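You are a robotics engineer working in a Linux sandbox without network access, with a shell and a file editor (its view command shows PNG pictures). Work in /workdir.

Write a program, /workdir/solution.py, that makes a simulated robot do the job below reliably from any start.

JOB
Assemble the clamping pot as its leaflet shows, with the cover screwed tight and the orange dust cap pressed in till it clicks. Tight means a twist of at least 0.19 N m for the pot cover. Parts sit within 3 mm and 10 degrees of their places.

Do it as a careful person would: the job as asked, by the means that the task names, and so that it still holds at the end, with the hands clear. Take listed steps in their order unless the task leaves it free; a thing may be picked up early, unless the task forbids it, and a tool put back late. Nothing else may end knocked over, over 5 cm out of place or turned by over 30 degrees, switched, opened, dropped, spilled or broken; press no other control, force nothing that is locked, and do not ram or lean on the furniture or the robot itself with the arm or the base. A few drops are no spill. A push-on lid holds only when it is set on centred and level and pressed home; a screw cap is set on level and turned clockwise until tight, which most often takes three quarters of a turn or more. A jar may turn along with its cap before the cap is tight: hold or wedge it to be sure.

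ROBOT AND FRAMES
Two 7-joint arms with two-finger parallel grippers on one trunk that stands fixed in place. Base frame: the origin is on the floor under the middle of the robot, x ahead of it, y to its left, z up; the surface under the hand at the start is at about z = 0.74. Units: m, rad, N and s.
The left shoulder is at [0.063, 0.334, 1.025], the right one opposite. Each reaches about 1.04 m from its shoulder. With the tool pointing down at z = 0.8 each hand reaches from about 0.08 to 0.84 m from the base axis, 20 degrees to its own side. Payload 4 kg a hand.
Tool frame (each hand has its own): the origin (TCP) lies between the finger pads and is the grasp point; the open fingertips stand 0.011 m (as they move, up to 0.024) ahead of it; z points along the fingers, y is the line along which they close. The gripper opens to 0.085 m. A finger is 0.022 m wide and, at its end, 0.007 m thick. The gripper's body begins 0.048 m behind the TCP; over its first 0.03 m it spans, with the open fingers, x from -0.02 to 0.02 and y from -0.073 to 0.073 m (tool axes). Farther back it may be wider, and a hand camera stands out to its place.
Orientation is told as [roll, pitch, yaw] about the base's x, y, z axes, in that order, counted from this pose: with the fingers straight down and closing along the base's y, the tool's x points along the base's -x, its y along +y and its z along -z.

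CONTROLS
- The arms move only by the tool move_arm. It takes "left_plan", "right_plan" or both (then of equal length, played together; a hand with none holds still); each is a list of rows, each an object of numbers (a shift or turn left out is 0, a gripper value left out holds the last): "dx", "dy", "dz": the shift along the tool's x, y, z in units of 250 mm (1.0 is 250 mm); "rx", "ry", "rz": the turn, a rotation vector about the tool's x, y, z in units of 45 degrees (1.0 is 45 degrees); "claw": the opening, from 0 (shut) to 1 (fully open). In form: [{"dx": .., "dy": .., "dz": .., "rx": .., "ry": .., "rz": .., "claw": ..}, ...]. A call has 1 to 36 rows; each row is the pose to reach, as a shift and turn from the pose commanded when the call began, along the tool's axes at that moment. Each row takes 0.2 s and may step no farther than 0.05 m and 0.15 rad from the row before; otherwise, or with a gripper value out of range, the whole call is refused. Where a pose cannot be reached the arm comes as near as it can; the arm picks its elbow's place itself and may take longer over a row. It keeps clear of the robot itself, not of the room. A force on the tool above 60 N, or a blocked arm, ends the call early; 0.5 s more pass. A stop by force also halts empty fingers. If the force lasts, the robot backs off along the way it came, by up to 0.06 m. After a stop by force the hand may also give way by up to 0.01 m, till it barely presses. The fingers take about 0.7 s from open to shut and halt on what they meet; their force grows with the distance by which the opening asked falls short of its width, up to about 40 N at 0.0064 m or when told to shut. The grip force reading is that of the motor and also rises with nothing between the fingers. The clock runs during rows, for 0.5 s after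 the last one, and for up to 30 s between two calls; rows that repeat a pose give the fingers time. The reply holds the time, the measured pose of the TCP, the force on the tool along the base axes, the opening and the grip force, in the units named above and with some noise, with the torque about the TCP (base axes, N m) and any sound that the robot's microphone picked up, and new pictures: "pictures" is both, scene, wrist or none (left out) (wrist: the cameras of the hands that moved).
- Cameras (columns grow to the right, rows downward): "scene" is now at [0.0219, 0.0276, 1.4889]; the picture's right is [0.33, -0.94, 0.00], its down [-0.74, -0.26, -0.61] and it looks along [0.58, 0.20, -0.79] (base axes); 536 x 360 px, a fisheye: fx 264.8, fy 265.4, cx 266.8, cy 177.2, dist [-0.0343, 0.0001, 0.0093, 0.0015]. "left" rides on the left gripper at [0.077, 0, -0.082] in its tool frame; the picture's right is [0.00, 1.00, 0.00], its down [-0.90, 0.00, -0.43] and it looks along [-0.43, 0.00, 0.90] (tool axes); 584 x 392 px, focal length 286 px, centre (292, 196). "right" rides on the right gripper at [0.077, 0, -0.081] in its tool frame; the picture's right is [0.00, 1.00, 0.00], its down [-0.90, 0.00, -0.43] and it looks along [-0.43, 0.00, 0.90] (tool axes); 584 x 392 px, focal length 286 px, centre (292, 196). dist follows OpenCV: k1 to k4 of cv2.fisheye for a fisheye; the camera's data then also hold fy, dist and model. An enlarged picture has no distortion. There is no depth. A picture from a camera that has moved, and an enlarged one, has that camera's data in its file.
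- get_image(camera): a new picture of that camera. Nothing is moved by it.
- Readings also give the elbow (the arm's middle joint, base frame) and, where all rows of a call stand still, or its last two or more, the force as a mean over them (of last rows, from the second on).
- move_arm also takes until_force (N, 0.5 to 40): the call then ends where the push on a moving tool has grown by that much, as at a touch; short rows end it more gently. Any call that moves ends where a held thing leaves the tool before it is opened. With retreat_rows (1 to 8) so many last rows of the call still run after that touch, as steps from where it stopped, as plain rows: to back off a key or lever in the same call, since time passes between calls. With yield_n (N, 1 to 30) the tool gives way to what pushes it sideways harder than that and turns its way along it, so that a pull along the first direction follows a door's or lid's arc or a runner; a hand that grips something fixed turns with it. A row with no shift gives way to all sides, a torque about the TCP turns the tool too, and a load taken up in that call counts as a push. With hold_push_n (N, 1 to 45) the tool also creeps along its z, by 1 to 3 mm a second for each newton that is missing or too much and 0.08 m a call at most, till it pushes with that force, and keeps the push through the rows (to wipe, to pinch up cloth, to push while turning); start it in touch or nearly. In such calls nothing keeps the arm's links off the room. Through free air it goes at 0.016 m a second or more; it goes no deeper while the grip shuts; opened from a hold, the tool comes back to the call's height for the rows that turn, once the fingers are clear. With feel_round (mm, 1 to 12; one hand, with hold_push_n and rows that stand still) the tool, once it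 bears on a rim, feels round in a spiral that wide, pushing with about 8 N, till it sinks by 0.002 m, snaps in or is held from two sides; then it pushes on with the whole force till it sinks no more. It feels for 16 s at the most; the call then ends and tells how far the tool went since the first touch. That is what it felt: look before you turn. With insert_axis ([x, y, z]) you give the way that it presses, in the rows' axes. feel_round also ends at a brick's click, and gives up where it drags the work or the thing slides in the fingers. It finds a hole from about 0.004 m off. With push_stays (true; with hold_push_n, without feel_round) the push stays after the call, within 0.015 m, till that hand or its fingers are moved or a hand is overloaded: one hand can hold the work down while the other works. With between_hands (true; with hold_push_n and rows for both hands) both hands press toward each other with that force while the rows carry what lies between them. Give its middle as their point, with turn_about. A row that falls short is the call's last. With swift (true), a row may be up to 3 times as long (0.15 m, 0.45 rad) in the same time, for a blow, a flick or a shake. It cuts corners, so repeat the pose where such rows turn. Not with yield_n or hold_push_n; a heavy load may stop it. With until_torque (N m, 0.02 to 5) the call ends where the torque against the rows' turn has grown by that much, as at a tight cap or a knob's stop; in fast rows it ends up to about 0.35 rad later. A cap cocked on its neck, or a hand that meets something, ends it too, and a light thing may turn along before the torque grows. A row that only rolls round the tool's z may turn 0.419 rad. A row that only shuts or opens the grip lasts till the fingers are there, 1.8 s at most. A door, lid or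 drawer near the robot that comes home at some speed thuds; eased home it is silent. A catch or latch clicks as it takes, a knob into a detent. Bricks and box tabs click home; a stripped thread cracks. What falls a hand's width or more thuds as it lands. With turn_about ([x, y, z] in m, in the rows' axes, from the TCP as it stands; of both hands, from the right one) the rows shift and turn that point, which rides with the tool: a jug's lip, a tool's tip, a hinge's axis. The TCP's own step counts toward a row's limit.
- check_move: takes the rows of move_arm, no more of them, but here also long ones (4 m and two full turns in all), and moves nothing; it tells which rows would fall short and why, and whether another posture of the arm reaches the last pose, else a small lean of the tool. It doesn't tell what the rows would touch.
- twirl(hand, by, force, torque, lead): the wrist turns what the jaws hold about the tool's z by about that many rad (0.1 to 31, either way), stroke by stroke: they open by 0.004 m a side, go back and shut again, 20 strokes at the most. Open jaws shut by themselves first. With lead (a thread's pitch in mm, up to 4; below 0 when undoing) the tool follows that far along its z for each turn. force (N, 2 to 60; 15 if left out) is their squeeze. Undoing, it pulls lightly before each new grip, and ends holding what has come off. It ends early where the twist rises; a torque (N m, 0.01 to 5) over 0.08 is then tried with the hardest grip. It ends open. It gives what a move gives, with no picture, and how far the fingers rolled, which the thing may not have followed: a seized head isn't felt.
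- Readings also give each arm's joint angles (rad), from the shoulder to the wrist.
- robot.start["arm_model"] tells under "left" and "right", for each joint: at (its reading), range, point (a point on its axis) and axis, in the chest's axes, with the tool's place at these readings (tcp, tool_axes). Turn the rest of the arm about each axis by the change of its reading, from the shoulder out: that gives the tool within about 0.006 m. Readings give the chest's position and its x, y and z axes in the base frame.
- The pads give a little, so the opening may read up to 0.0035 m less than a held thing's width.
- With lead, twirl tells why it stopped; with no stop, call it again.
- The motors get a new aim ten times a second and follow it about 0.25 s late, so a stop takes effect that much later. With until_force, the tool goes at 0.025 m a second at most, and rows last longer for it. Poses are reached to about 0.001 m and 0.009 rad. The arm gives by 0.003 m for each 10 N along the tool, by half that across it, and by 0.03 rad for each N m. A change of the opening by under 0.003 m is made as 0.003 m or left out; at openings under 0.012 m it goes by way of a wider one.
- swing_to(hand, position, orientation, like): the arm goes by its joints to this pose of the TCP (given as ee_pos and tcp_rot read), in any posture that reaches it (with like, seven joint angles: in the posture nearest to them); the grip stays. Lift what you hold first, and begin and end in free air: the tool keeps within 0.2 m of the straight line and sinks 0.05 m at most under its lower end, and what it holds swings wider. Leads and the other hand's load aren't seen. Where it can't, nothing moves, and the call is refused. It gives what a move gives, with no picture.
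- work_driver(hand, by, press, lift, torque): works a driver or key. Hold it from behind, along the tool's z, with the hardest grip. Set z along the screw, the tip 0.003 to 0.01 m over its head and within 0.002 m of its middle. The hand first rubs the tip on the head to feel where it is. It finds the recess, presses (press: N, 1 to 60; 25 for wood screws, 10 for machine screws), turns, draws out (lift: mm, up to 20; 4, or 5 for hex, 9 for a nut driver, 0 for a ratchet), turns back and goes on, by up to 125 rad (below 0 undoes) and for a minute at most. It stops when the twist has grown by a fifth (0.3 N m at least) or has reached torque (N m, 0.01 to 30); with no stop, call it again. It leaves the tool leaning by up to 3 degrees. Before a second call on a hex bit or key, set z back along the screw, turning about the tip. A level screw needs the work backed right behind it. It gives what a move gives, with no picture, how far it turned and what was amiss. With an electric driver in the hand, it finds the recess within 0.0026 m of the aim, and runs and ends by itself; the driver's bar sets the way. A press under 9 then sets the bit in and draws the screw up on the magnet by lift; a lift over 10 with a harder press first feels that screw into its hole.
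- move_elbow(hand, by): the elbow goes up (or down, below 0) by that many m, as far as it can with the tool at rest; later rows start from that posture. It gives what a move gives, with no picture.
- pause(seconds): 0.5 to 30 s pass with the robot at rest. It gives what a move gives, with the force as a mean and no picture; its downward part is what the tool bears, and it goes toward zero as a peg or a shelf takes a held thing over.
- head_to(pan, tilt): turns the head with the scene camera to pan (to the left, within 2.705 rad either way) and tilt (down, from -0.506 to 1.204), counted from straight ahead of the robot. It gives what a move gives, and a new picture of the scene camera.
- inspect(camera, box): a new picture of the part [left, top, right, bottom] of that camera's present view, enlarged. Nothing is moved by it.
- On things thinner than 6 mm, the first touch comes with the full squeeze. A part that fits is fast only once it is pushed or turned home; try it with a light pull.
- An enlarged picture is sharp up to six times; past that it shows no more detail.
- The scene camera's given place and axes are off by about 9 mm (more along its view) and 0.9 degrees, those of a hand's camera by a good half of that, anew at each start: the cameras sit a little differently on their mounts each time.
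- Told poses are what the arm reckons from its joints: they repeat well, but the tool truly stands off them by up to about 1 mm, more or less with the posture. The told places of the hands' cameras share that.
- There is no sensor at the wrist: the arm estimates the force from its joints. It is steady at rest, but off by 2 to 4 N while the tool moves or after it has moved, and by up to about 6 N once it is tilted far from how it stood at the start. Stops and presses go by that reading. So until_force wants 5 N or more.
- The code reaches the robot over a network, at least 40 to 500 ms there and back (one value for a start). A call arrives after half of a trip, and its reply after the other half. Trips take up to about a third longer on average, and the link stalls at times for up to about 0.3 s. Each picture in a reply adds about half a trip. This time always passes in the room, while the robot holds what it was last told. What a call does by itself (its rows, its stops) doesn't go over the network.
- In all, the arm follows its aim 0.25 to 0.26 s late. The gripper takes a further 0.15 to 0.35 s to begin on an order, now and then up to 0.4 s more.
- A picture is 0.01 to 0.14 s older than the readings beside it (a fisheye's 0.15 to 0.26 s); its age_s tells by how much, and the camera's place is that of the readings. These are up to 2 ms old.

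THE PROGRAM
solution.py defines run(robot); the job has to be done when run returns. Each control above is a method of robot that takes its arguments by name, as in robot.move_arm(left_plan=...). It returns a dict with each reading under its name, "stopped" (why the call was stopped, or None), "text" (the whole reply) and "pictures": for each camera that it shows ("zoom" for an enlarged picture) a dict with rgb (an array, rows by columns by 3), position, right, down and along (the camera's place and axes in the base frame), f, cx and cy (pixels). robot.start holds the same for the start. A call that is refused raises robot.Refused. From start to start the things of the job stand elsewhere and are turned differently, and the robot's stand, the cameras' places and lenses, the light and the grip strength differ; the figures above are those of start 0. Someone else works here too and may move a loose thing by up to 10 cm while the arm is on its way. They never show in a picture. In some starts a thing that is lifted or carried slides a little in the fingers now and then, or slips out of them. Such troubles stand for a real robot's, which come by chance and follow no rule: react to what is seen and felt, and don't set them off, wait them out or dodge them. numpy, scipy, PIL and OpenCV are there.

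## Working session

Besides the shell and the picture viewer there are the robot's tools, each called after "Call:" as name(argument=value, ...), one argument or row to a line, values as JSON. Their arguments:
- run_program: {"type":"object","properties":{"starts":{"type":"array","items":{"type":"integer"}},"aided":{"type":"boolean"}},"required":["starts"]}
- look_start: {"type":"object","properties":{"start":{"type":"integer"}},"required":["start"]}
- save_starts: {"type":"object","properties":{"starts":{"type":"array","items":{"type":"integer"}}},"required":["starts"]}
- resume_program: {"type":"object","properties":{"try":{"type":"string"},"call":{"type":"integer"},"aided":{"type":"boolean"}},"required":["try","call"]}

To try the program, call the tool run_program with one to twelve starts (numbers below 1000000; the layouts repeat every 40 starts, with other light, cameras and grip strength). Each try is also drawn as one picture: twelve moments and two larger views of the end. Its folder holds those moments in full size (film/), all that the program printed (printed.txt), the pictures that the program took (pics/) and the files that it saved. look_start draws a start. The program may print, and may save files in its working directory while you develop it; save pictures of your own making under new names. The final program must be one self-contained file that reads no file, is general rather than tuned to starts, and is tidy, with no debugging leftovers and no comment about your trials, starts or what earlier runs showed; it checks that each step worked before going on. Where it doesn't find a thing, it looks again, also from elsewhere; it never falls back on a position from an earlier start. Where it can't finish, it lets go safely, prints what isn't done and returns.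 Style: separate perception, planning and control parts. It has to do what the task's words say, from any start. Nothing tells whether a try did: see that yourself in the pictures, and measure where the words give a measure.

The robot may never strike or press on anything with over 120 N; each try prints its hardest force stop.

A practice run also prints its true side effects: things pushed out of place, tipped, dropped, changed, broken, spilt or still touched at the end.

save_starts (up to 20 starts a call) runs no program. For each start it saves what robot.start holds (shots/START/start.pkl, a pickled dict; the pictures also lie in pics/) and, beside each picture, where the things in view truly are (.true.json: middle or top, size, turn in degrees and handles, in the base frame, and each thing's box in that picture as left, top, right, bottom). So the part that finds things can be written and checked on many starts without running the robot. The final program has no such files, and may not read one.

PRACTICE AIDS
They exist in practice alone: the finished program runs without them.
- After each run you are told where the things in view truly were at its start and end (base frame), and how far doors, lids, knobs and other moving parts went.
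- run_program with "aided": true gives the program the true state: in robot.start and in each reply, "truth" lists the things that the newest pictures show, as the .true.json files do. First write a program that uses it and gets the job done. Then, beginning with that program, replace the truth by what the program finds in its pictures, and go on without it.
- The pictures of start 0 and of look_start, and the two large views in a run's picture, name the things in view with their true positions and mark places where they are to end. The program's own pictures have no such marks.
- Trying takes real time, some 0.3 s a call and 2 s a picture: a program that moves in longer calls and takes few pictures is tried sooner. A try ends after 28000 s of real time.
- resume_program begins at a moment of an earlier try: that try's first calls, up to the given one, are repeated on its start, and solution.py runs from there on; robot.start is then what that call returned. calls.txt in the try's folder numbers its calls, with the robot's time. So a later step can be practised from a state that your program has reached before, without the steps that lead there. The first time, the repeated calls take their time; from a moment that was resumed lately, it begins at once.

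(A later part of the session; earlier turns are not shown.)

Call:
run_program(
  starts=[326,330,331,333,334,335,336,337,338,339,340,341],
)

```text
start 326: the program ran to its end; ended at 746 s after 322 calls; force stops 0; side effects: none; picture: runs/080_start326/film.png
truly, at the start (base frame, m): die spring middle [0.62, 0.104, 0.759], turned 151.0 degrees; die spring middle [0.669, 0.298, 0.759], turned -115.0 degrees; die spring middle [0.68, 0.117, 0.759], turned 126.0 degrees; die spring middle [0.611, 0.235, 0.759], turned -104.0 degrees; pot piston middle [0.513, 0.18, 0.756], turned -32.0 degrees; ball cage middle [0.659, 0.374, 0.751], turned 75.0 degrees; steel ball middle [0.782, 0.319, 0.746], turned 87.0 degrees; steel ball middle [0.564, 0.106, 0.754], turned -145.0 degrees; steel ball middle [0.503, 0.252, 0.754], turned -54.0 degrees; pot cover middle [0.455, -0.107, 0.781], turned 59.0 degrees; dust cap middle [0.613, -0.255, 0.759], turned 18.0 degrees; clamping pot base middle [0.65, 0.02, 0.772], turned -90.0 degrees; pot kit board middle [0.62, 0.02, 0.75], turned -90.0 degrees; leaflet middle [0.918, -0.112, 0.873], turned -85.0 degrees
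truly, at the end (base frame, m): die spring middle [0.665, 0.035, 0.772], turned -153.0 degrees; die spring middle [0.665, 0.005, 0.772], turned -166.0 degrees; die spring middle [0.635, 0.035, 0.772], turned 106.0 degrees; die spring middle [0.635, 0.005, 0.772], turned -45.0 degrees; pot piston middle [0.65, 0.02, 0.791], turned -32.0 degrees; ball cage middle [0.65, 0.019, 0.799], turned 30.0 degrees; steel ball middle [0.64, 0.002, 0.804], turned 68.0 degrees; steel ball middle [0.67, 0.02, 0.804], turned -148.0 degrees; steel ball middle [0.64, 0.037, 0.804], turned -54.0 degrees; pot cover middle [0.65, 0.02, 0.795], turned 69.0 degrees; dust cap middle [0.65, 0.02, 0.835], turned 18.0 degrees
clean

start 330: the program ran to its end; ended at 959 s after 426 calls; force stops 0; side effects: none; picture: runs/080_start330/film.png
truly, at the start (base frame, m): die spring middle [0.552, 0.094, 0.759], turned 92.0 degrees; die spring middle [0.649, 0.007, 0.759], turned 92.0 degrees; die spring middle [0.554, -0.003, 0.759], turned 28.0 degrees; die spring middle [0.551, 0.236, 0.759], turned 102.0 degrees; pot piston middle [0.759, 0.131, 0.756], turned 45.0 degrees; ball cage middle [0.552, 0.168, 0.753], turned -32.0 degrees; steel ball middle [0.615, 0.021, 0.754], turned -155.0 degrees; steel ball middle [0.617, 0.146, 0.754], turned -174.0 degrees; pot cover middle [0.565, -0.343, 0.783], turned -114.0 degrees; dust cap middle [0.653, -0.358, 0.759], turned -12.0 degrees; pot kit board middle [0.62, -0.08, 0.75], turned -90.0 degrees; clamping pot base middle [0.65, -0.08, 0.772], turned -90.0 degrees; sliding jaw middle [0.71, 0.428, 0.751], turned 92.0 degrees; clamping knob middle [0.797, 0.408, 0.758], turned -90.0 degrees; fixed jaw middle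 [0.71, 0.492, 0.751], turned 92.0 degrees
truly, at the end (base frame, m): die spring middle [0.636, -0.094, 0.772], turned 90.0 degrees; die spring middle [0.666, -0.065, 0.772], turned 102.0 degrees; die spring middle [0.636, -0.065, 0.772], turned -42.0 degrees; die spring middle [0.666, -0.095, 0.772], turned -5.0 degrees; pot piston middle [0.651, -0.08, 0.791], turned 35.0 degrees; ball cage middle [0.651, -0.08, 0.799], turned -90.0 degrees; steel ball middle [0.671, -0.08, 0.804], turned -164.0 degrees; steel ball middle [0.64, -0.097, 0.804], turned -179.0 degrees; pot cover middle [0.65, -0.08, 0.795], turned -114.0 degrees; dust cap middle [0.651, -0.08, 0.835], turned -12.0 degrees
Setback: the part slipped out of the fingers

start 331: the program ran to its end; ended at 731 s after 341 calls; force stops 0; side effects: none; picture: runs/080_start331/film.png
truly, at the start (base frame, m): die spring middle [0.458, 0.099, 0.759], turned 14.0 degrees; die spring middle [0.523, 0.286, 0.759], turned 102.0 degrees; die spring middle [0.474, 0.246, 0.759], turned 55.0 degrees; die spring middle [0.523, 0.26, 0.759], turned -164.0 degrees; pot piston middle [0.496, 0.183, 0.756], turned 107.0 degrees; ball cage middle [0.664, 0.137, 0.753], turned -20.0 degrees; steel ball middle [0.593, 0.328, 0.754], turned 48.0 degrees; steel ball middle [0.541, 0.339, 0.754], turned -117.0 degrees; steel ball middle [0.69, 0.212, 0.746], turned 132.0 degrees; pot cover middle [0.558, -0.106, 0.783], turned -141.0 degrees; dust cap middle [0.452, -0.21, 0.759], turned 56.0 degrees; sliding jaw middle [0.61, 0.528, 0.751], turned 92.0 degrees; clamping pot base middle [0.55, 0.02, 0.772], turned -90.0 degrees; clamping knob middle [0.697, 0.508, 0.758], turned -90.0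 degrees; pot kit board middle [0.52, 0.02, 0.75], turned -90.0 degrees; fixed jaw middle [0.61, 0.592, 0.751], turned 92.0 degrees
truly, at the end (base frame, m): die spring middle [0.565, 0.035, 0.772], turned 84.0 degrees; die spring middle [0.535, 0.005, 0.772], turned 150.0 degrees; die spring middle [0.565, 0.004, 0.772], turned 36.0 degrees; die spring middle [0.535, 0.035, 0.772], turned -145.0 degrees; pot piston middle [0.55, 0.02, 0.791], turned 106.0 degrees; ball cage middle [0.551, 0.019, 0.799], turned 30.0 degrees; steel ball middle [0.54, 0.038, 0.804], turned 76.0 degrees; steel ball middle [0.541, 0.003, 0.804], turned -131.0 degrees; steel ball middle [0.571, 0.02, 0.804], turned 132.0 degrees; pot cover middle [0.55, 0.02, 0.795], turned -140.0 degrees; dust cap middle [0.55, 0.02, 0.834], turned 55.0 degrees; fixed jaw middle [0.61, 0.592, 0.751], turned 92.0 degrees; sliding jaw middle [0.61, 0.528, 0.751], turned 92.0 degrees
Setback: the spring doesn't look as it did from above

start 333: the program ran to its end; ended at 786 s after 368 calls; force stops 0; side effects: none; picture: runs/080_start333/film.png
truly, at the start (base frame, m): die spring middle [0.731, 0.298, 0.751], turned 127.0 degrees; die spring middle [0.737, 0.168, 0.751], turned -56.0 degrees; die spring middle [0.515, 0.282, 0.759], turned 170.0 degrees; die spring middle [0.738, 0.053, 0.746], turned -90.0 degrees; pot piston middle [0.65, 0.336, 0.752], turned -41.0 degrees; ball cage middle [0.474, 0.056, 0.753], turned 126.0 degrees; steel ball middle [0.713, 0.212, 0.754], turned -92.0 degrees; steel ball middle [0.461, 0.213, 0.754], turned 76.0 degrees; steel ball middle [0.534, 0.178, 0.754], turned -164.0 degrees; pot cover middle [0.59, -0.297, 0.783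], turned -104.0 degrees; dust cap middle [0.57, -0.183, 0.759], turned 113.0 degrees; sliding jaw middle [0.66, 0.478, 0.751], turned 92.0 degrees; pot kit board middle [0.57, -0.03, 0.75], turned -90.0 degrees; clamping pot base middle [0.6, -0.03, 0.772], turned -90.0 degrees; clamping knob middle [0.747, 0.458, 0.758], turned -90.0 degrees; fixed jaw middle [0.66, 0.542, 0.751], turned 92.0 degrees
truly, at the end (base frame, m): die spring middle [0.585, -0.045, 0.772], turned 177.0 degrees; die spring middle [0.615, -0.015, 0.772], turned -6.0 degrees; die spring middle [0.585, -0.015, 0.772], turned 140.0 degrees; die spring middle [0.616, -0.045, 0.772], turned -77.0 degrees; pot piston middle [0.6, -0.03, 0.791], turned -101.0 degrees; ball cage middle [0.6, -0.03, 0.799], turned 149.0 degrees; steel ball middle [0.59, -0.013, 0.804], turned -92.0 degrees; steel ball middle [0.589, -0.048, 0.804], turned 77.0 degrees; steel ball middle [0.62, -0.031, 0.804], turned -161.0 degrees; pot cover middle [0.6, -0.03, 0.795], turned -95.0 degrees; dust cap middle [0.6, -0.03, 0.834], turned 118.0 degrees; fixed jaw middle [0.66, 0.542, 0.751], turned 92.0 degrees; sliding jaw middle [0.66, 0.478, 0.751], turned 92.0 degrees
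Setback: the dust cap doesn't look as it did from above; Setback: the dust cap is no longer where it was

start 334: the program ran to its end; ended at 705 s after 325 calls; force stops 0; side effects: none; picture: runs/080_start334/film.png
truly, at the start (base frame, m): die spring middle [0.636, 0.065, 0.759], turned 8.0 degrees; die spring middle [0.606, 0.093, 0.759], turned 27.0 degrees; die spring middle [0.69, 0.287, 0.759], turned 73.0 degrees; pot piston middle [0.49, 0.173, 0.756], turned 72.0 degrees; ball cage middle [0.52, 0.082, 0.753], turned -116.0 degrees; steel ball middle [0.736, 0.19, 0.746], turned -175.0 degrees; steel ball middle [0.654, 0.232, 0.766], turned 64.0 degrees; steel ball middle [0.576, 0.336, 0.746], turned 125.0 degrees; pot cover middle [0.425, -0.187, 0.783], turned -158.0 degrees; dust cap middle [0.542, -0.151, 0.761], turned 62.0 degrees; clamping pot base middle [0.6, -0.03, 0.772], turned -90.0 degrees; pot kit board middle [0.57, -0.03, 0.75], turned -90.0 degrees; sliding jaw middle [0.66, 0.478, 0.751], turned 92.0 degrees
truly, at the end (base frame, m): die spring middle [0.616, -0.015, 0.772], turned 68.0 degrees; die spring middle [0.586, -0.015, 0.772], turned 6.0 degrees; die spring middle [0.616, -0.045, 0.772], turned 34.0 degrees; pot piston middle [0.6, -0.03, 0.791], turned 71.0 degrees; ball cage middle [0.6, -0.03, 0.799], turned -91.0 degrees; steel ball middle [0.621, -0.031, 0.804], turned 168.0 degrees; steel ball middle [0.591, -0.013, 0.804], turned 66.0 degrees; steel ball middle [0.59, -0.048, 0.804], turned 114.0 degrees; pot cover middle [0.6, -0.03, 0.795], turned -159.0 degrees; dust cap middle [0.6, -0.03, 0.834], turned 62.0 degrees; fixed jaw middle [0.66, 0.542, 0.751], turned 92.0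 degrees; sliding jaw middle [0.66, 0.478, 0.751], turned 92.0 degrees
clean

start 335: the program ran to its end; ended at 726 s after 360 calls; force stops 0; side effects: none; picture: runs/080_start335/film.png
truly, at the start (base frame, m): die spring middle [0.578, 0.335, 0.751], turned -139.0 degrees; die spring middle [0.682, 0.123, 0.746], turned 90.0 degrees; die spring middle [0.486, 0.067, 0.759], turned 68.0 degrees; die spring middle [0.694, 0.237, 0.751], turned -91.0 degrees; pot piston middle [0.667, 0.294, 0.756], turned -88.0 degrees; ball cage middle [0.471, 0.254, 0.753], turned 169.0 degrees; steel ball middle [0.511, 0.134, 0.754], turned 150.0 degrees; steel ball middle [0.543, 0.245, 0.766], turned -112.0 degrees; steel ball middle [0.646, 0.241, 0.754], turned -25.0 degrees; pot cover middle [0.561, -0.261, 0.783], turned 59.0 degrees; dust cap middle [0.401, -0.193, 0.759], turned 93.0 degrees; clamping pot base middle [0.55, -0.03, 0.772], turned -90.0 degrees; pot kit board middle [0.52, -0.03, 0.75], turned -90.0 degrees; leaflet middle [0.855, -0.169, 0.873], turned -96.0 degrees; sliding jaw middle [0.61, 0.478, 0.751], turned 92.0 degrees; clamping knob middle [0.697, 0.458, 0.758], turned -90.0 degrees
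truly, at the end (base frame, m): die spring middle [0.534, -0.045, 0.772], turned -99.0 degrees; die spring middle [0.565, -0.015, 0.772], turned 139.0 degrees; die spring middle [0.535, -0.015, 0.772], turned -121.0 degrees; pot piston middle [0.551, -0.03, 0.791], turned -99.0 degrees; ball cage middle [0.551, -0.03, 0.799], turned 149.0 degrees; steel ball middle [0.541, -0.012, 0.804], turned 150.0 degrees; steel ball middle [0.54, -0.048, 0.804], turned -105.0 degrees; steel ball middle [0.571, -0.03, 0.804], turned -26.0 degrees; pot cover middle [0.55, -0.03, 0.795], turned 60.0 degrees; dust cap middle [0.55, -0.03, 0.835], turned 93.0 degrees; fixed jaw middle [0.61, 0.542, 0.751], turned 92.0 degrees; sliding jaw middle [0.61, 0.478, 0.751], turned 92.0 degrees
clean

start 336: the program ran to its end; ended at 779 s after 373 calls; force stops 0; side effects: none; picture: runs/080_start336/film.png
truly, at the start (base frame, m): die spring middle [0.483, -0.028, 0.759], turned -127.0 degrees; die spring middle [0.511, -0.042, 0.759], turned -74.0 degrees; die spring middle [0.739, 0.183, 0.746], turned 92.0 degrees; die spring middle [0.654, -0.03, 0.759], turned 57.0 degrees; pot piston middle [0.536, 0.166, 0.756], turned 115.0 degrees; ball cage middle [0.631, 0.211, 0.753], turned 155.0 degrees; steel ball middle [0.568, 0.07, 0.754], turned -167.0 degrees; steel ball middle [0.531, 0.096, 0.754], turned 8.0 degrees; steel ball middle [0.682, 0.052, 0.754], turned 142.0 degrees; pot cover middle [0.666, -0.251, 0.783], turned 112.0 degrees; dust cap middle [0.544, -0.247, 0.759], turned 42.0 degrees; sliding jaw middle [0.66, 0.378, 0.751], turned 92.0 degrees; fixed jaw middle [0.66, 0.442, 0.751], turned 92.0 degrees; clamping knob middle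 [0.747, 0.358, 0.758], turned -90.0 degrees; clamping pot base middle [0.6, -0.13, 0.772], turned -90.0 degrees; pot kit board middle [0.57, -0.13, 0.75], turned -90.0 degrees
truly, at the end (base frame, m): die spring middle [0.586, -0.145, 0.772], turned -127.0 degrees; die spring middle [0.585, -0.114, 0.772], turned -135.0 degrees; die spring middle [0.615, -0.145, 0.772], turned 71.0 degrees; die spring middle [0.615, -0.115, 0.772], turned 67.0 degrees; pot piston middle [0.6, -0.13, 0.791], turned 114.0 degrees; ball cage middle [0.6, -0.13, 0.799], turned 29.0 degrees; steel ball middle [0.59, -0.112, 0.804], turned 173.0 degrees; steel ball middle [0.621, -0.13, 0.804], turned 7.0 degrees; pot cover middle [0.6, -0.13, 0.795], turned 111.0 degrees; dust cap middle [0.6, -0.13, 0.835], turned 42.0 degrees; fixed jaw middle [0.66, 0.442, 0.751], turned 92.0 degrees
clean

start 337: the program ran to its end; ended at 795 s after 390 calls; force stops 0; side effects: none; picture: runs/080_start337/film.png
truly, at the start (base frame, m): die spring middle [0.504, 0.331, 0.746], turned 0.0 degrees; die spring middle [0.523, 0.147, 0.759], turned 88.0 degrees; die spring middle [0.539, 0.05, 0.759], turned -99.0 degrees; die spring middle [0.563, 0.296, 0.759], turned -52.0 degrees; pot piston middle [0.434, 0.208, 0.756], turned -28.0 degrees; ball cage middle [0.466, 0.105, 0.753], turned 178.0 degrees; steel ball middle [0.543, 0.325, 0.746], turned 52.0 degrees; steel ball middle [0.501, 0.173, 0.754], turned 81.0 degrees; steel ball middle [0.442, 0.288, 0.754], turned -93.0 degrees; pot cover middle [0.398, -0.148, 0.783], turned -88.0 degrees; dust cap middle [0.644, -0.205, 0.759], turned 84.0 degrees; sliding jaw middle [0.61, 0.478, 0.751], turned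 92.0 degrees; clamping knob middle [0.697, 0.458, 0.758], turned -90.0 degrees; clamping pot base middle [0.55, -0.03, 0.772], turned -90.0 degrees; pot kit board middle [0.52, -0.03, 0.75], turned -90.0 degrees; fixed jaw middle [0.61, 0.542, 0.751], turned 92.0 degrees
truly, at the end (base frame, m): die spring middle [0.565, -0.045, 0.772], turned -127.0 degrees; die spring middle [0.535, -0.015, 0.772], turned 67.0 degrees; die spring middle [0.565, -0.015, 0.772], turned -30.0 degrees; die spring middle [0.534, -0.044, 0.772], turned -2.0 degrees; pot piston middle [0.55, -0.03, 0.791], turned -29.0 degrees; ball cage middle [0.55, -0.029, 0.799], turned 149.0 degrees; steel ball middle [0.54, -0.047, 0.804], turned 82.0 degrees; steel ball middle [0.57, -0.029, 0.804], turned 81.0 degrees; steel ball middle [0.54, -0.011, 0.804], turned -96.0 degrees; pot cover middle [0.55, -0.03, 0.795], turned -88.0 degrees; dust cap middle [0.55, -0.03, 0.835], turned 85.0 degrees; fixed jaw middle [0.61, 0.542, 0.751], turned 92.0 degrees; sliding jaw middle [0.61, 0.478, 0.751], turned 92.0 degrees
Setback: the fingers closed to 0 mm on the spring

start 338: the program ran to its end; ended at 808 s after 370 calls; force stops 0; side effects: none; picture: runs/080_start338/film.png
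truly, at the start (base frame, m): die spring middle [0.595, 0.116, 0.763], turned -29.0 degrees; die spring middle [0.685, 0.137, 0.746], turned 90.0 degrees; die spring middle [0.413, 0.292, 0.759], turned 137.0 degrees; die spring middle [0.514, 0.055, 0.759], turned 126.0 degrees; pot piston middle [0.482, 0.269, 0.756], turned 70.0 degrees; ball cage middle [0.416, 0.11, 0.753], turned 108.0 degrees; steel ball middle [0.485, 0.184, 0.754], turned 127.0 degrees; steel ball middle [0.562, 0.276, 0.754], turned 21.0 degrees; steel ball middle [0.542, 0.33, 0.746], turned 27.0 degrees; pot cover middle [0.565, -0.277, 0.783], turned -11.0 degrees; dust cap middle [0.395, -0.15, 0.759], turned -54.0 degrees; sliding jaw middle [0.61, 0.478, 0.751], turned 92.0 degrees; clamping pot base middle [0.55, -0.03, 0.772], turned -90.0 degrees; pot kit board middle [0.52, -0.03, 0.75], turned -90.0 degrees; fixed jaw middle [0.61, 0.542, 0.751], turned 92.0 degrees; clamping knob middle [0.697, 0.458, 0.758], turned -90.0 degrees
truly, at the end (base frame, m): die spring middle [0.536, -0.015, 0.772], turned -50.0 degrees; die spring middle [0.565, -0.046, 0.772], turned 173.0 degrees; die spring middle [0.535, -0.045, 0.772], turned -164.0 degrees; die spring middle [0.565, -0.015, 0.772], turned -155.0 degrees; pot piston middle [0.55, -0.03, 0.791], turned 73.0 degrees; ball cage middle [0.55, -0.03, 0.799], turned 151.0 degrees; steel ball middle [0.57, -0.03, 0.804], turned 126.0 degrees; steel ball middle [0.539, -0.013, 0.804], turned 24.0 degrees; steel ball middle [0.54, -0.048, 0.804], turned 37.0 degrees; pot cover middle [0.55, -0.03, 0.795], turned -12.0 degrees; dust cap middle [0.55, -0.03, 0.835], turned -57.0 degrees; fixed jaw middle [0.61, 0.542, 0.751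], turned 92.0 degrees; sliding jaw middle [0.61, 0.478, 0.751], turned 92.0 degrees
Setback: the dust cap doesn't look as it did from above; Setback: the dust cap is no longer where it was

start 339: the program ran to its end; ended at 379 s after 208 calls; force stops 0; side effects: none; picture: runs/080_start339/film.png
truly, at the start (base frame, m): die spring middle [0.496, 0.293, 0.759], turned 170.0 degrees; die spring middle [0.654, 0.123, 0.759], turned -123.0 degrees; die spring middle [0.604, 0.282, 0.759], turned 47.0 degrees; die spring middle [0.652, 0.196, 0.759], turned 121.0 degrees; pot piston middle [0.425, 0.211, 0.756], turned 136.0 degrees; ball cage middle [0.402, 0.08, 0.753], turned 125.0 degrees; steel ball middle [0.63, 0.072, 0.754], turned -98.0 degrees; steel ball middle [0.509, 0.191, 0.754], turned 2.0 degrees; steel ball middle [0.549, 0.06, 0.754], turned -147.0 degrees; pot cover middle [0.536, -0.259, 0.783], turned 96.0 degrees; dust cap middle [0.379, -0.2, 0.759], turned 100.0 degrees; clamping pot base middle [0.55, -0.03, 0.772], turned -90.0 degrees; pot kit board middle [0.52, -0.03, 0.75], turned -90.0 degrees; sliding jaw middle [0.61, 0.478, 0.751], turned 92.0 degrees; clamping knob middle [0.697, 0.458, 0.758], turned -90.0 degrees; fixed jaw middle [0.61, 0.542, 0.751], turned 92.0 degrees
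truly, at the end (base frame, m): die spring middle [0.565, -0.046, 0.772], turned 130.0 degrees; die spring middle [0.565, -0.016, 0.772], turned -64.0 degrees; die spring middle [0.535, -0.045, 0.772], turned 155.0 degrees; die spring middle [0.535, -0.015, 0.772], turned 91.0 degrees; pot piston middle [0.526, 0.031, 0.767], turned 134.0 degrees; ball cage middle [0.402, 0.08, 0.753], turned 125.0 degrees; steel ball middle [0.63, 0.072, 0.754], turned -98.0 degrees; steel ball middle [0.509, 0.191, 0.754], turned 2.0 degrees; steel ball middle [0.549, 0.06, 0.754], turned -147.0 degrees; pot cover middle [0.536, -0.259, 0.783], turned 96.0 degrees; dust cap middle [0.379, -0.2, 0.759], turned 100.0 degrees; fixed jaw middle [0.61, 0.542, 0.751], turned 92.0 degrees; sliding jaw middle [0.61, 0.478, 0.751], turned 92.0 degrees
Setback: the part slipped out of the fingers; Setback: the part slipped out of the fingers; Setback: the piston is no longer where it was; Setback: the piston is no longer where it was; Setback: the piston is no longer where it was; Setback: the piston is no longer where it was; Setback: the piston is no longer where it was; Setback: the piston is no longer where it was; Not done: put the piston on the post; put the cage on the piston; put the three balls into the cage; screw the

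start 340: the program ran to its end; ended at 744 s after 332 calls; force stops 0; side effects: none; picture: runs/080_start340/film.png
truly, at the start (base frame, m): die spring middle [0.588, -0.037, 0.759], turned 168.0 degrees; die spring middle [0.567, 0.038, 0.759], turned -114.0 degrees; die spring middle [0.569, 0.156, 0.759], turned -172.0 degrees; die spring middle [0.736, 0.021, 0.751], turned -33.0 degrees; pot piston middle [0.498, 0.137, 0.756], turned -11.0 degrees; ball cage middle [0.524, -0.025, 0.753], turned 51.0 degrees; steel ball middle [0.621, -0.05, 0.754], turned -145.0 degrees; steel ball middle [0.494, -0.103, 0.754], turned -94.0 degrees; pot cover middle [0.644, -0.419, 0.783], turned -70.0 degrees; dust cap middle [0.548, -0.318, 0.761], turned 83.0 degrees; clamping pot base middle [0.6, -0.18, 0.772], turned -90.0 degrees; pot kit board middle [0.57, -0.18, 0.75], turned -90.0 degrees; sliding jaw middle [0.66, 0.328, 0.751], turned 92.0 degrees
truly, at the end (base frame, m): die spring middle [0.616, -0.165, 0.772], turned 147.0 degrees; die spring middle [0.585, -0.164, 0.772], turned -154.0 degrees; die spring middle [0.615, -0.195, 0.772], turned 107.0 degrees; die spring middle [0.585, -0.195, 0.772], turned -24.0 degrees; pot piston middle [0.6, -0.18, 0.791], turned -21.0 degrees; ball cage middle [0.601, -0.18, 0.799], turned 30.0 degrees; steel ball middle [0.591, -0.198, 0.804], turned -152.0 degrees; steel ball middle [0.591, -0.163, 0.804], turned -92.0 degrees; pot cover middle [0.6, -0.18, 0.795], turned -71.0 degrees; dust cap middle [0.6, -0.18, 0.835], turned 92.0 degrees
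Setback: the cover doesn't look as it did from above; Setback: the cover is no longer where it was

start 341: the program ran to its end; ended at 714 s after 322 calls; force stops 0; side effects: none; picture: runs/080_start341/film.png
truly, at the start (base frame, m): die spring middle [0.501, 0.247, 0.759], turned -97.0 degrees; die spring middle [0.618, 0.332, 0.751], turned -116.0 degrees; die spring middle [0.747, 0.176, 0.759], turned -122.0 degrees; die spring middle [0.716, 0.29, 0.759], turned 72.0 degrees; pot piston middle [0.597, 0.2, 0.756], turned -75.0 degrees; ball cage middle [0.749, 0.079, 0.753], turned -117.0 degrees; steel ball middle [0.753, 0.257, 0.754], turned -132.0 degrees; steel ball middle [0.793, 0.243, 0.746], turned -143.0 degrees; steel ball middle [0.521, 0.044, 0.754], turned -170.0 degrees; pot cover middle [0.639, -0.298, 0.783], turned -90.0 degrees; dust cap middle [0.592, -0.132, 0.759], turned -32.0 degrees; clamping pot base middle [0.65, -0.03, 0.772], turned -90.0 degrees; pot kit board middle [0.62, -0.03, 0.75], turned -90.0 degrees; sliding jaw middle [0.71, 0.478, 0.751], turned 92.0 degrees
truly, at the end (base frame, m): die spring middle [0.635, -0.016, 0.772], turned -127.0 degrees; die spring middle [0.665, -0.046, 0.772], turned -157.0 degrees; die spring middle [0.666, -0.015, 0.772], turned -73.0 degrees; die spring middle [0.636, -0.045, 0.772], turned 81.0 degrees; pot piston middle [0.65, -0.03, 0.791], turned -75.0 degrees; ball cage middle [0.65, -0.031, 0.799], turned -90.0 degrees; steel ball middle [0.641, -0.013, 0.804], turned -130.0 degrees; steel ball middle [0.64, -0.048, 0.804], turned -164.0 degrees; steel ball middle [0.671, -0.031, 0.804], turned -170.0 degrees; pot cover middle [0.65, -0.03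, 0.795], turned -90.0 degrees; dust cap middle [0.65, -0.03, 0.835], turned -32.0 degrees
clean
```

```bash
cd /workdir && sed -n '/four springs/,$p' runs/080_start339/log.txt | cut -c1-170 | head -48
```

```text
 263.8 #146 >> Done: put the four springs into the base.
 267.7 #148   see pis[-125.1,240.6,8.9] q1.0
 270.8 #150   measure piston [-125.1, 240.9, 8.5] t0 y-0 d [-0.0, 0.3, -0.4] q0.93 
 270.8 #150 MOVE piston left final merit -0.0 open 71 pick [-125.1, 240.9, 22.4] t0 y-20 place [0.0, 0.0, 57.4] t0 y-20
 277.7 #155   home [-0.3, 0.4, -0.5] 0.007
 279.5 #156   feel False dz 0.3 dxy [0.3, 0.4] F [-0.0, -1.0, 2.0]
 281.3 #157   fingers 0.0 -> 57.1
 282.7 #158   feel False dz 0.8 dxy [-0.1, 0.1] F [0.0, -1.0, -1.0]
 282.7 #159     move_arm stopped in row 12 (left hand): the held thing left the tool; the commanded pose is now the measured one [] 
 285.8 #159    ! the part slipped out of the fingers q [0.48, 0.83, -0.22, 1.34, 0.19, 1.0, -0.38] at [527.0, 14.0, 831.0]
 285.8 #159 >> Setback: the part slipped out of the fingers
 290.8 #162   see pis[-47.1,95.1,10.4] q1.0 bal[-0.1,91,6] q0.7 bal[-39.2,222.4,6] q1.0 bal[81.1,101.5,6] q0.8
 294.9 #164   see bal[0.1,91.1,6] q0.6
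 294.9 #164   empty 1
 297.9 #166   see pis[-47.6,94.8,8.8] q1.0 bal[-0.9,89.2,6] q0.9
 301.1 #168   measure piston [-47.6, 95.0, 8.5] t0 y0 d [-0.0, 0.2, -0.3] q0.96 
 301.1 #168 MOVE piston left final merit -0.0 open 71 pick [-47.6, 95.0, 22.4] t0 y-40 place [0.0, 0.0, 57.4] t0 y-40
 309.4 #174   feel False dz -0.8 dxy [-0.6, -0.3] F [1.0, 0.0, -0.0]
 311.1 #175   fingers 0.0 -> 57.6
 312.6 #176   feel False dz -0.2 dxy [-0.2, 0.0] F [-0.0, 0.0, -2.0]
 312.6 #177     move_arm stopped in row 7 (left hand): the held thing left the tool; the commanded pose is now the measured one [] 
 314.7 #177    ! the part slipped out of the fingers q [0.49, 0.9, -0.28, 1.19, 0.25, 1.08, -0.09] at [546.0, -21.0, 829.0]
 314.7 #177 >> Setback: the part slipped out of the fingers
 319.6 #180   see pis[-23,61.3,18.9]t22 q0.9 bal[81.8,102.2,6] q0.8 bal[0,91.4,6] q0.7
 323.9 #182   see bal[0.4,90.9,6] q0.7
 323.9 #182   empty 1
 327.1 #184   see bal[-0.6,89.7,6] q0.8
 330.8 #186   see pis[-23.8,61.2,19]t22 q1.0 bal[-0.8,90.3,6] q0.6 bal[-39.5,222.4,6] q0.7 bal[81,101.8,6] q0.7
 330.8 #186    ! the piston is no longer where it was q [0.66, 0.39, -0.08, 1.56, 0.22, 1.02, -0.83] at [474.0, 33.0, 1000.0]
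 330.8 #186 >> Setback: the piston is no longer where it was
 334.9 #188   see bal[-0.3,90.4,6] q0.6
 338.4 #190   see pis[-23.4,61,18.8]t22 q1.0 bal[-0.8,90.7,6] q0.5 bal[-39.3,222.4,6] q0.9 bal[80.8,101.2,6] q0.8
 338.4 #190    ! the piston is no longer where it was q [0.68, 0.39, -0.06, 1.56, 0.23, 1.03, -0.84] at [473.0, 32.0, 1000.0]
 338.4 #190 >> Setback: the piston is no longer where it was
 342.6 #192   see bal[-0.8,90.5,6] q0.5
 346.6 #194   see pis[-23.6,61.2,18.5]t22 q1.0 bal[-0.7,90.2,6] q0.5 bal[-39.7,222.8,6] q0.7 bal[80.8,101.7,6] q0.8
 346.6 #194    ! the piston is no longer where it was q [0.68, 0.39, -0.06, 1.56, 0.22, 1.02, -0.83] at [473.0, 32.0, 1000.0]
 346.6 #194 >> Setback: the piston is no longer where it was
 350.9 #196   see bal[-0.8,90.6,6] q0.6
 355.0 #198   see pis[-23.6,60.8,19.2]t22 q1.0 bal[-39.4,222.3,6] q0.8 bal[81.1,101.4,6] q0.8 bal[-0.5,89.8,6] q0.6
 355.0 #198    ! the piston is no longer where it was q [0.67, 0.39, -0.07, 1.56, 0.22, 1.02, -0.83] at [473.0, 32.0, 1000.0]
 355.0 #198 >> Setback: the piston is no longer where it was
 359.2 #200   see bal[-0.6,90.3,6] q0.6
 363.4 #202   see pis[-23.5,60.9,18.4]t22 q0.9 bal[-0.6,90.4,6] q0.7 bal[81.3,101.3,6] q0.7 bal[-39.3,222.2,6] q0.8
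 363.4 #202    ! the piston is no longer where it was q [0.68, 0.39, -0.06, 1.56, 0.23, 1.02, -0.84] at [473.0, 31.0, 1000.0]
 363.4 #202 >> Setback: the piston is no longer where it was
 367.6 #204   see bal[-0.7,89.4,6] q0.8
 371.3 #206   see pis[-23.6,60.9,18.6]t22 q0.9 bal[-0.8,90.2,6] q0.7 bal[80.5,101.2,6] q0.7 bal[-39.5,222.3,6] q0.8
```

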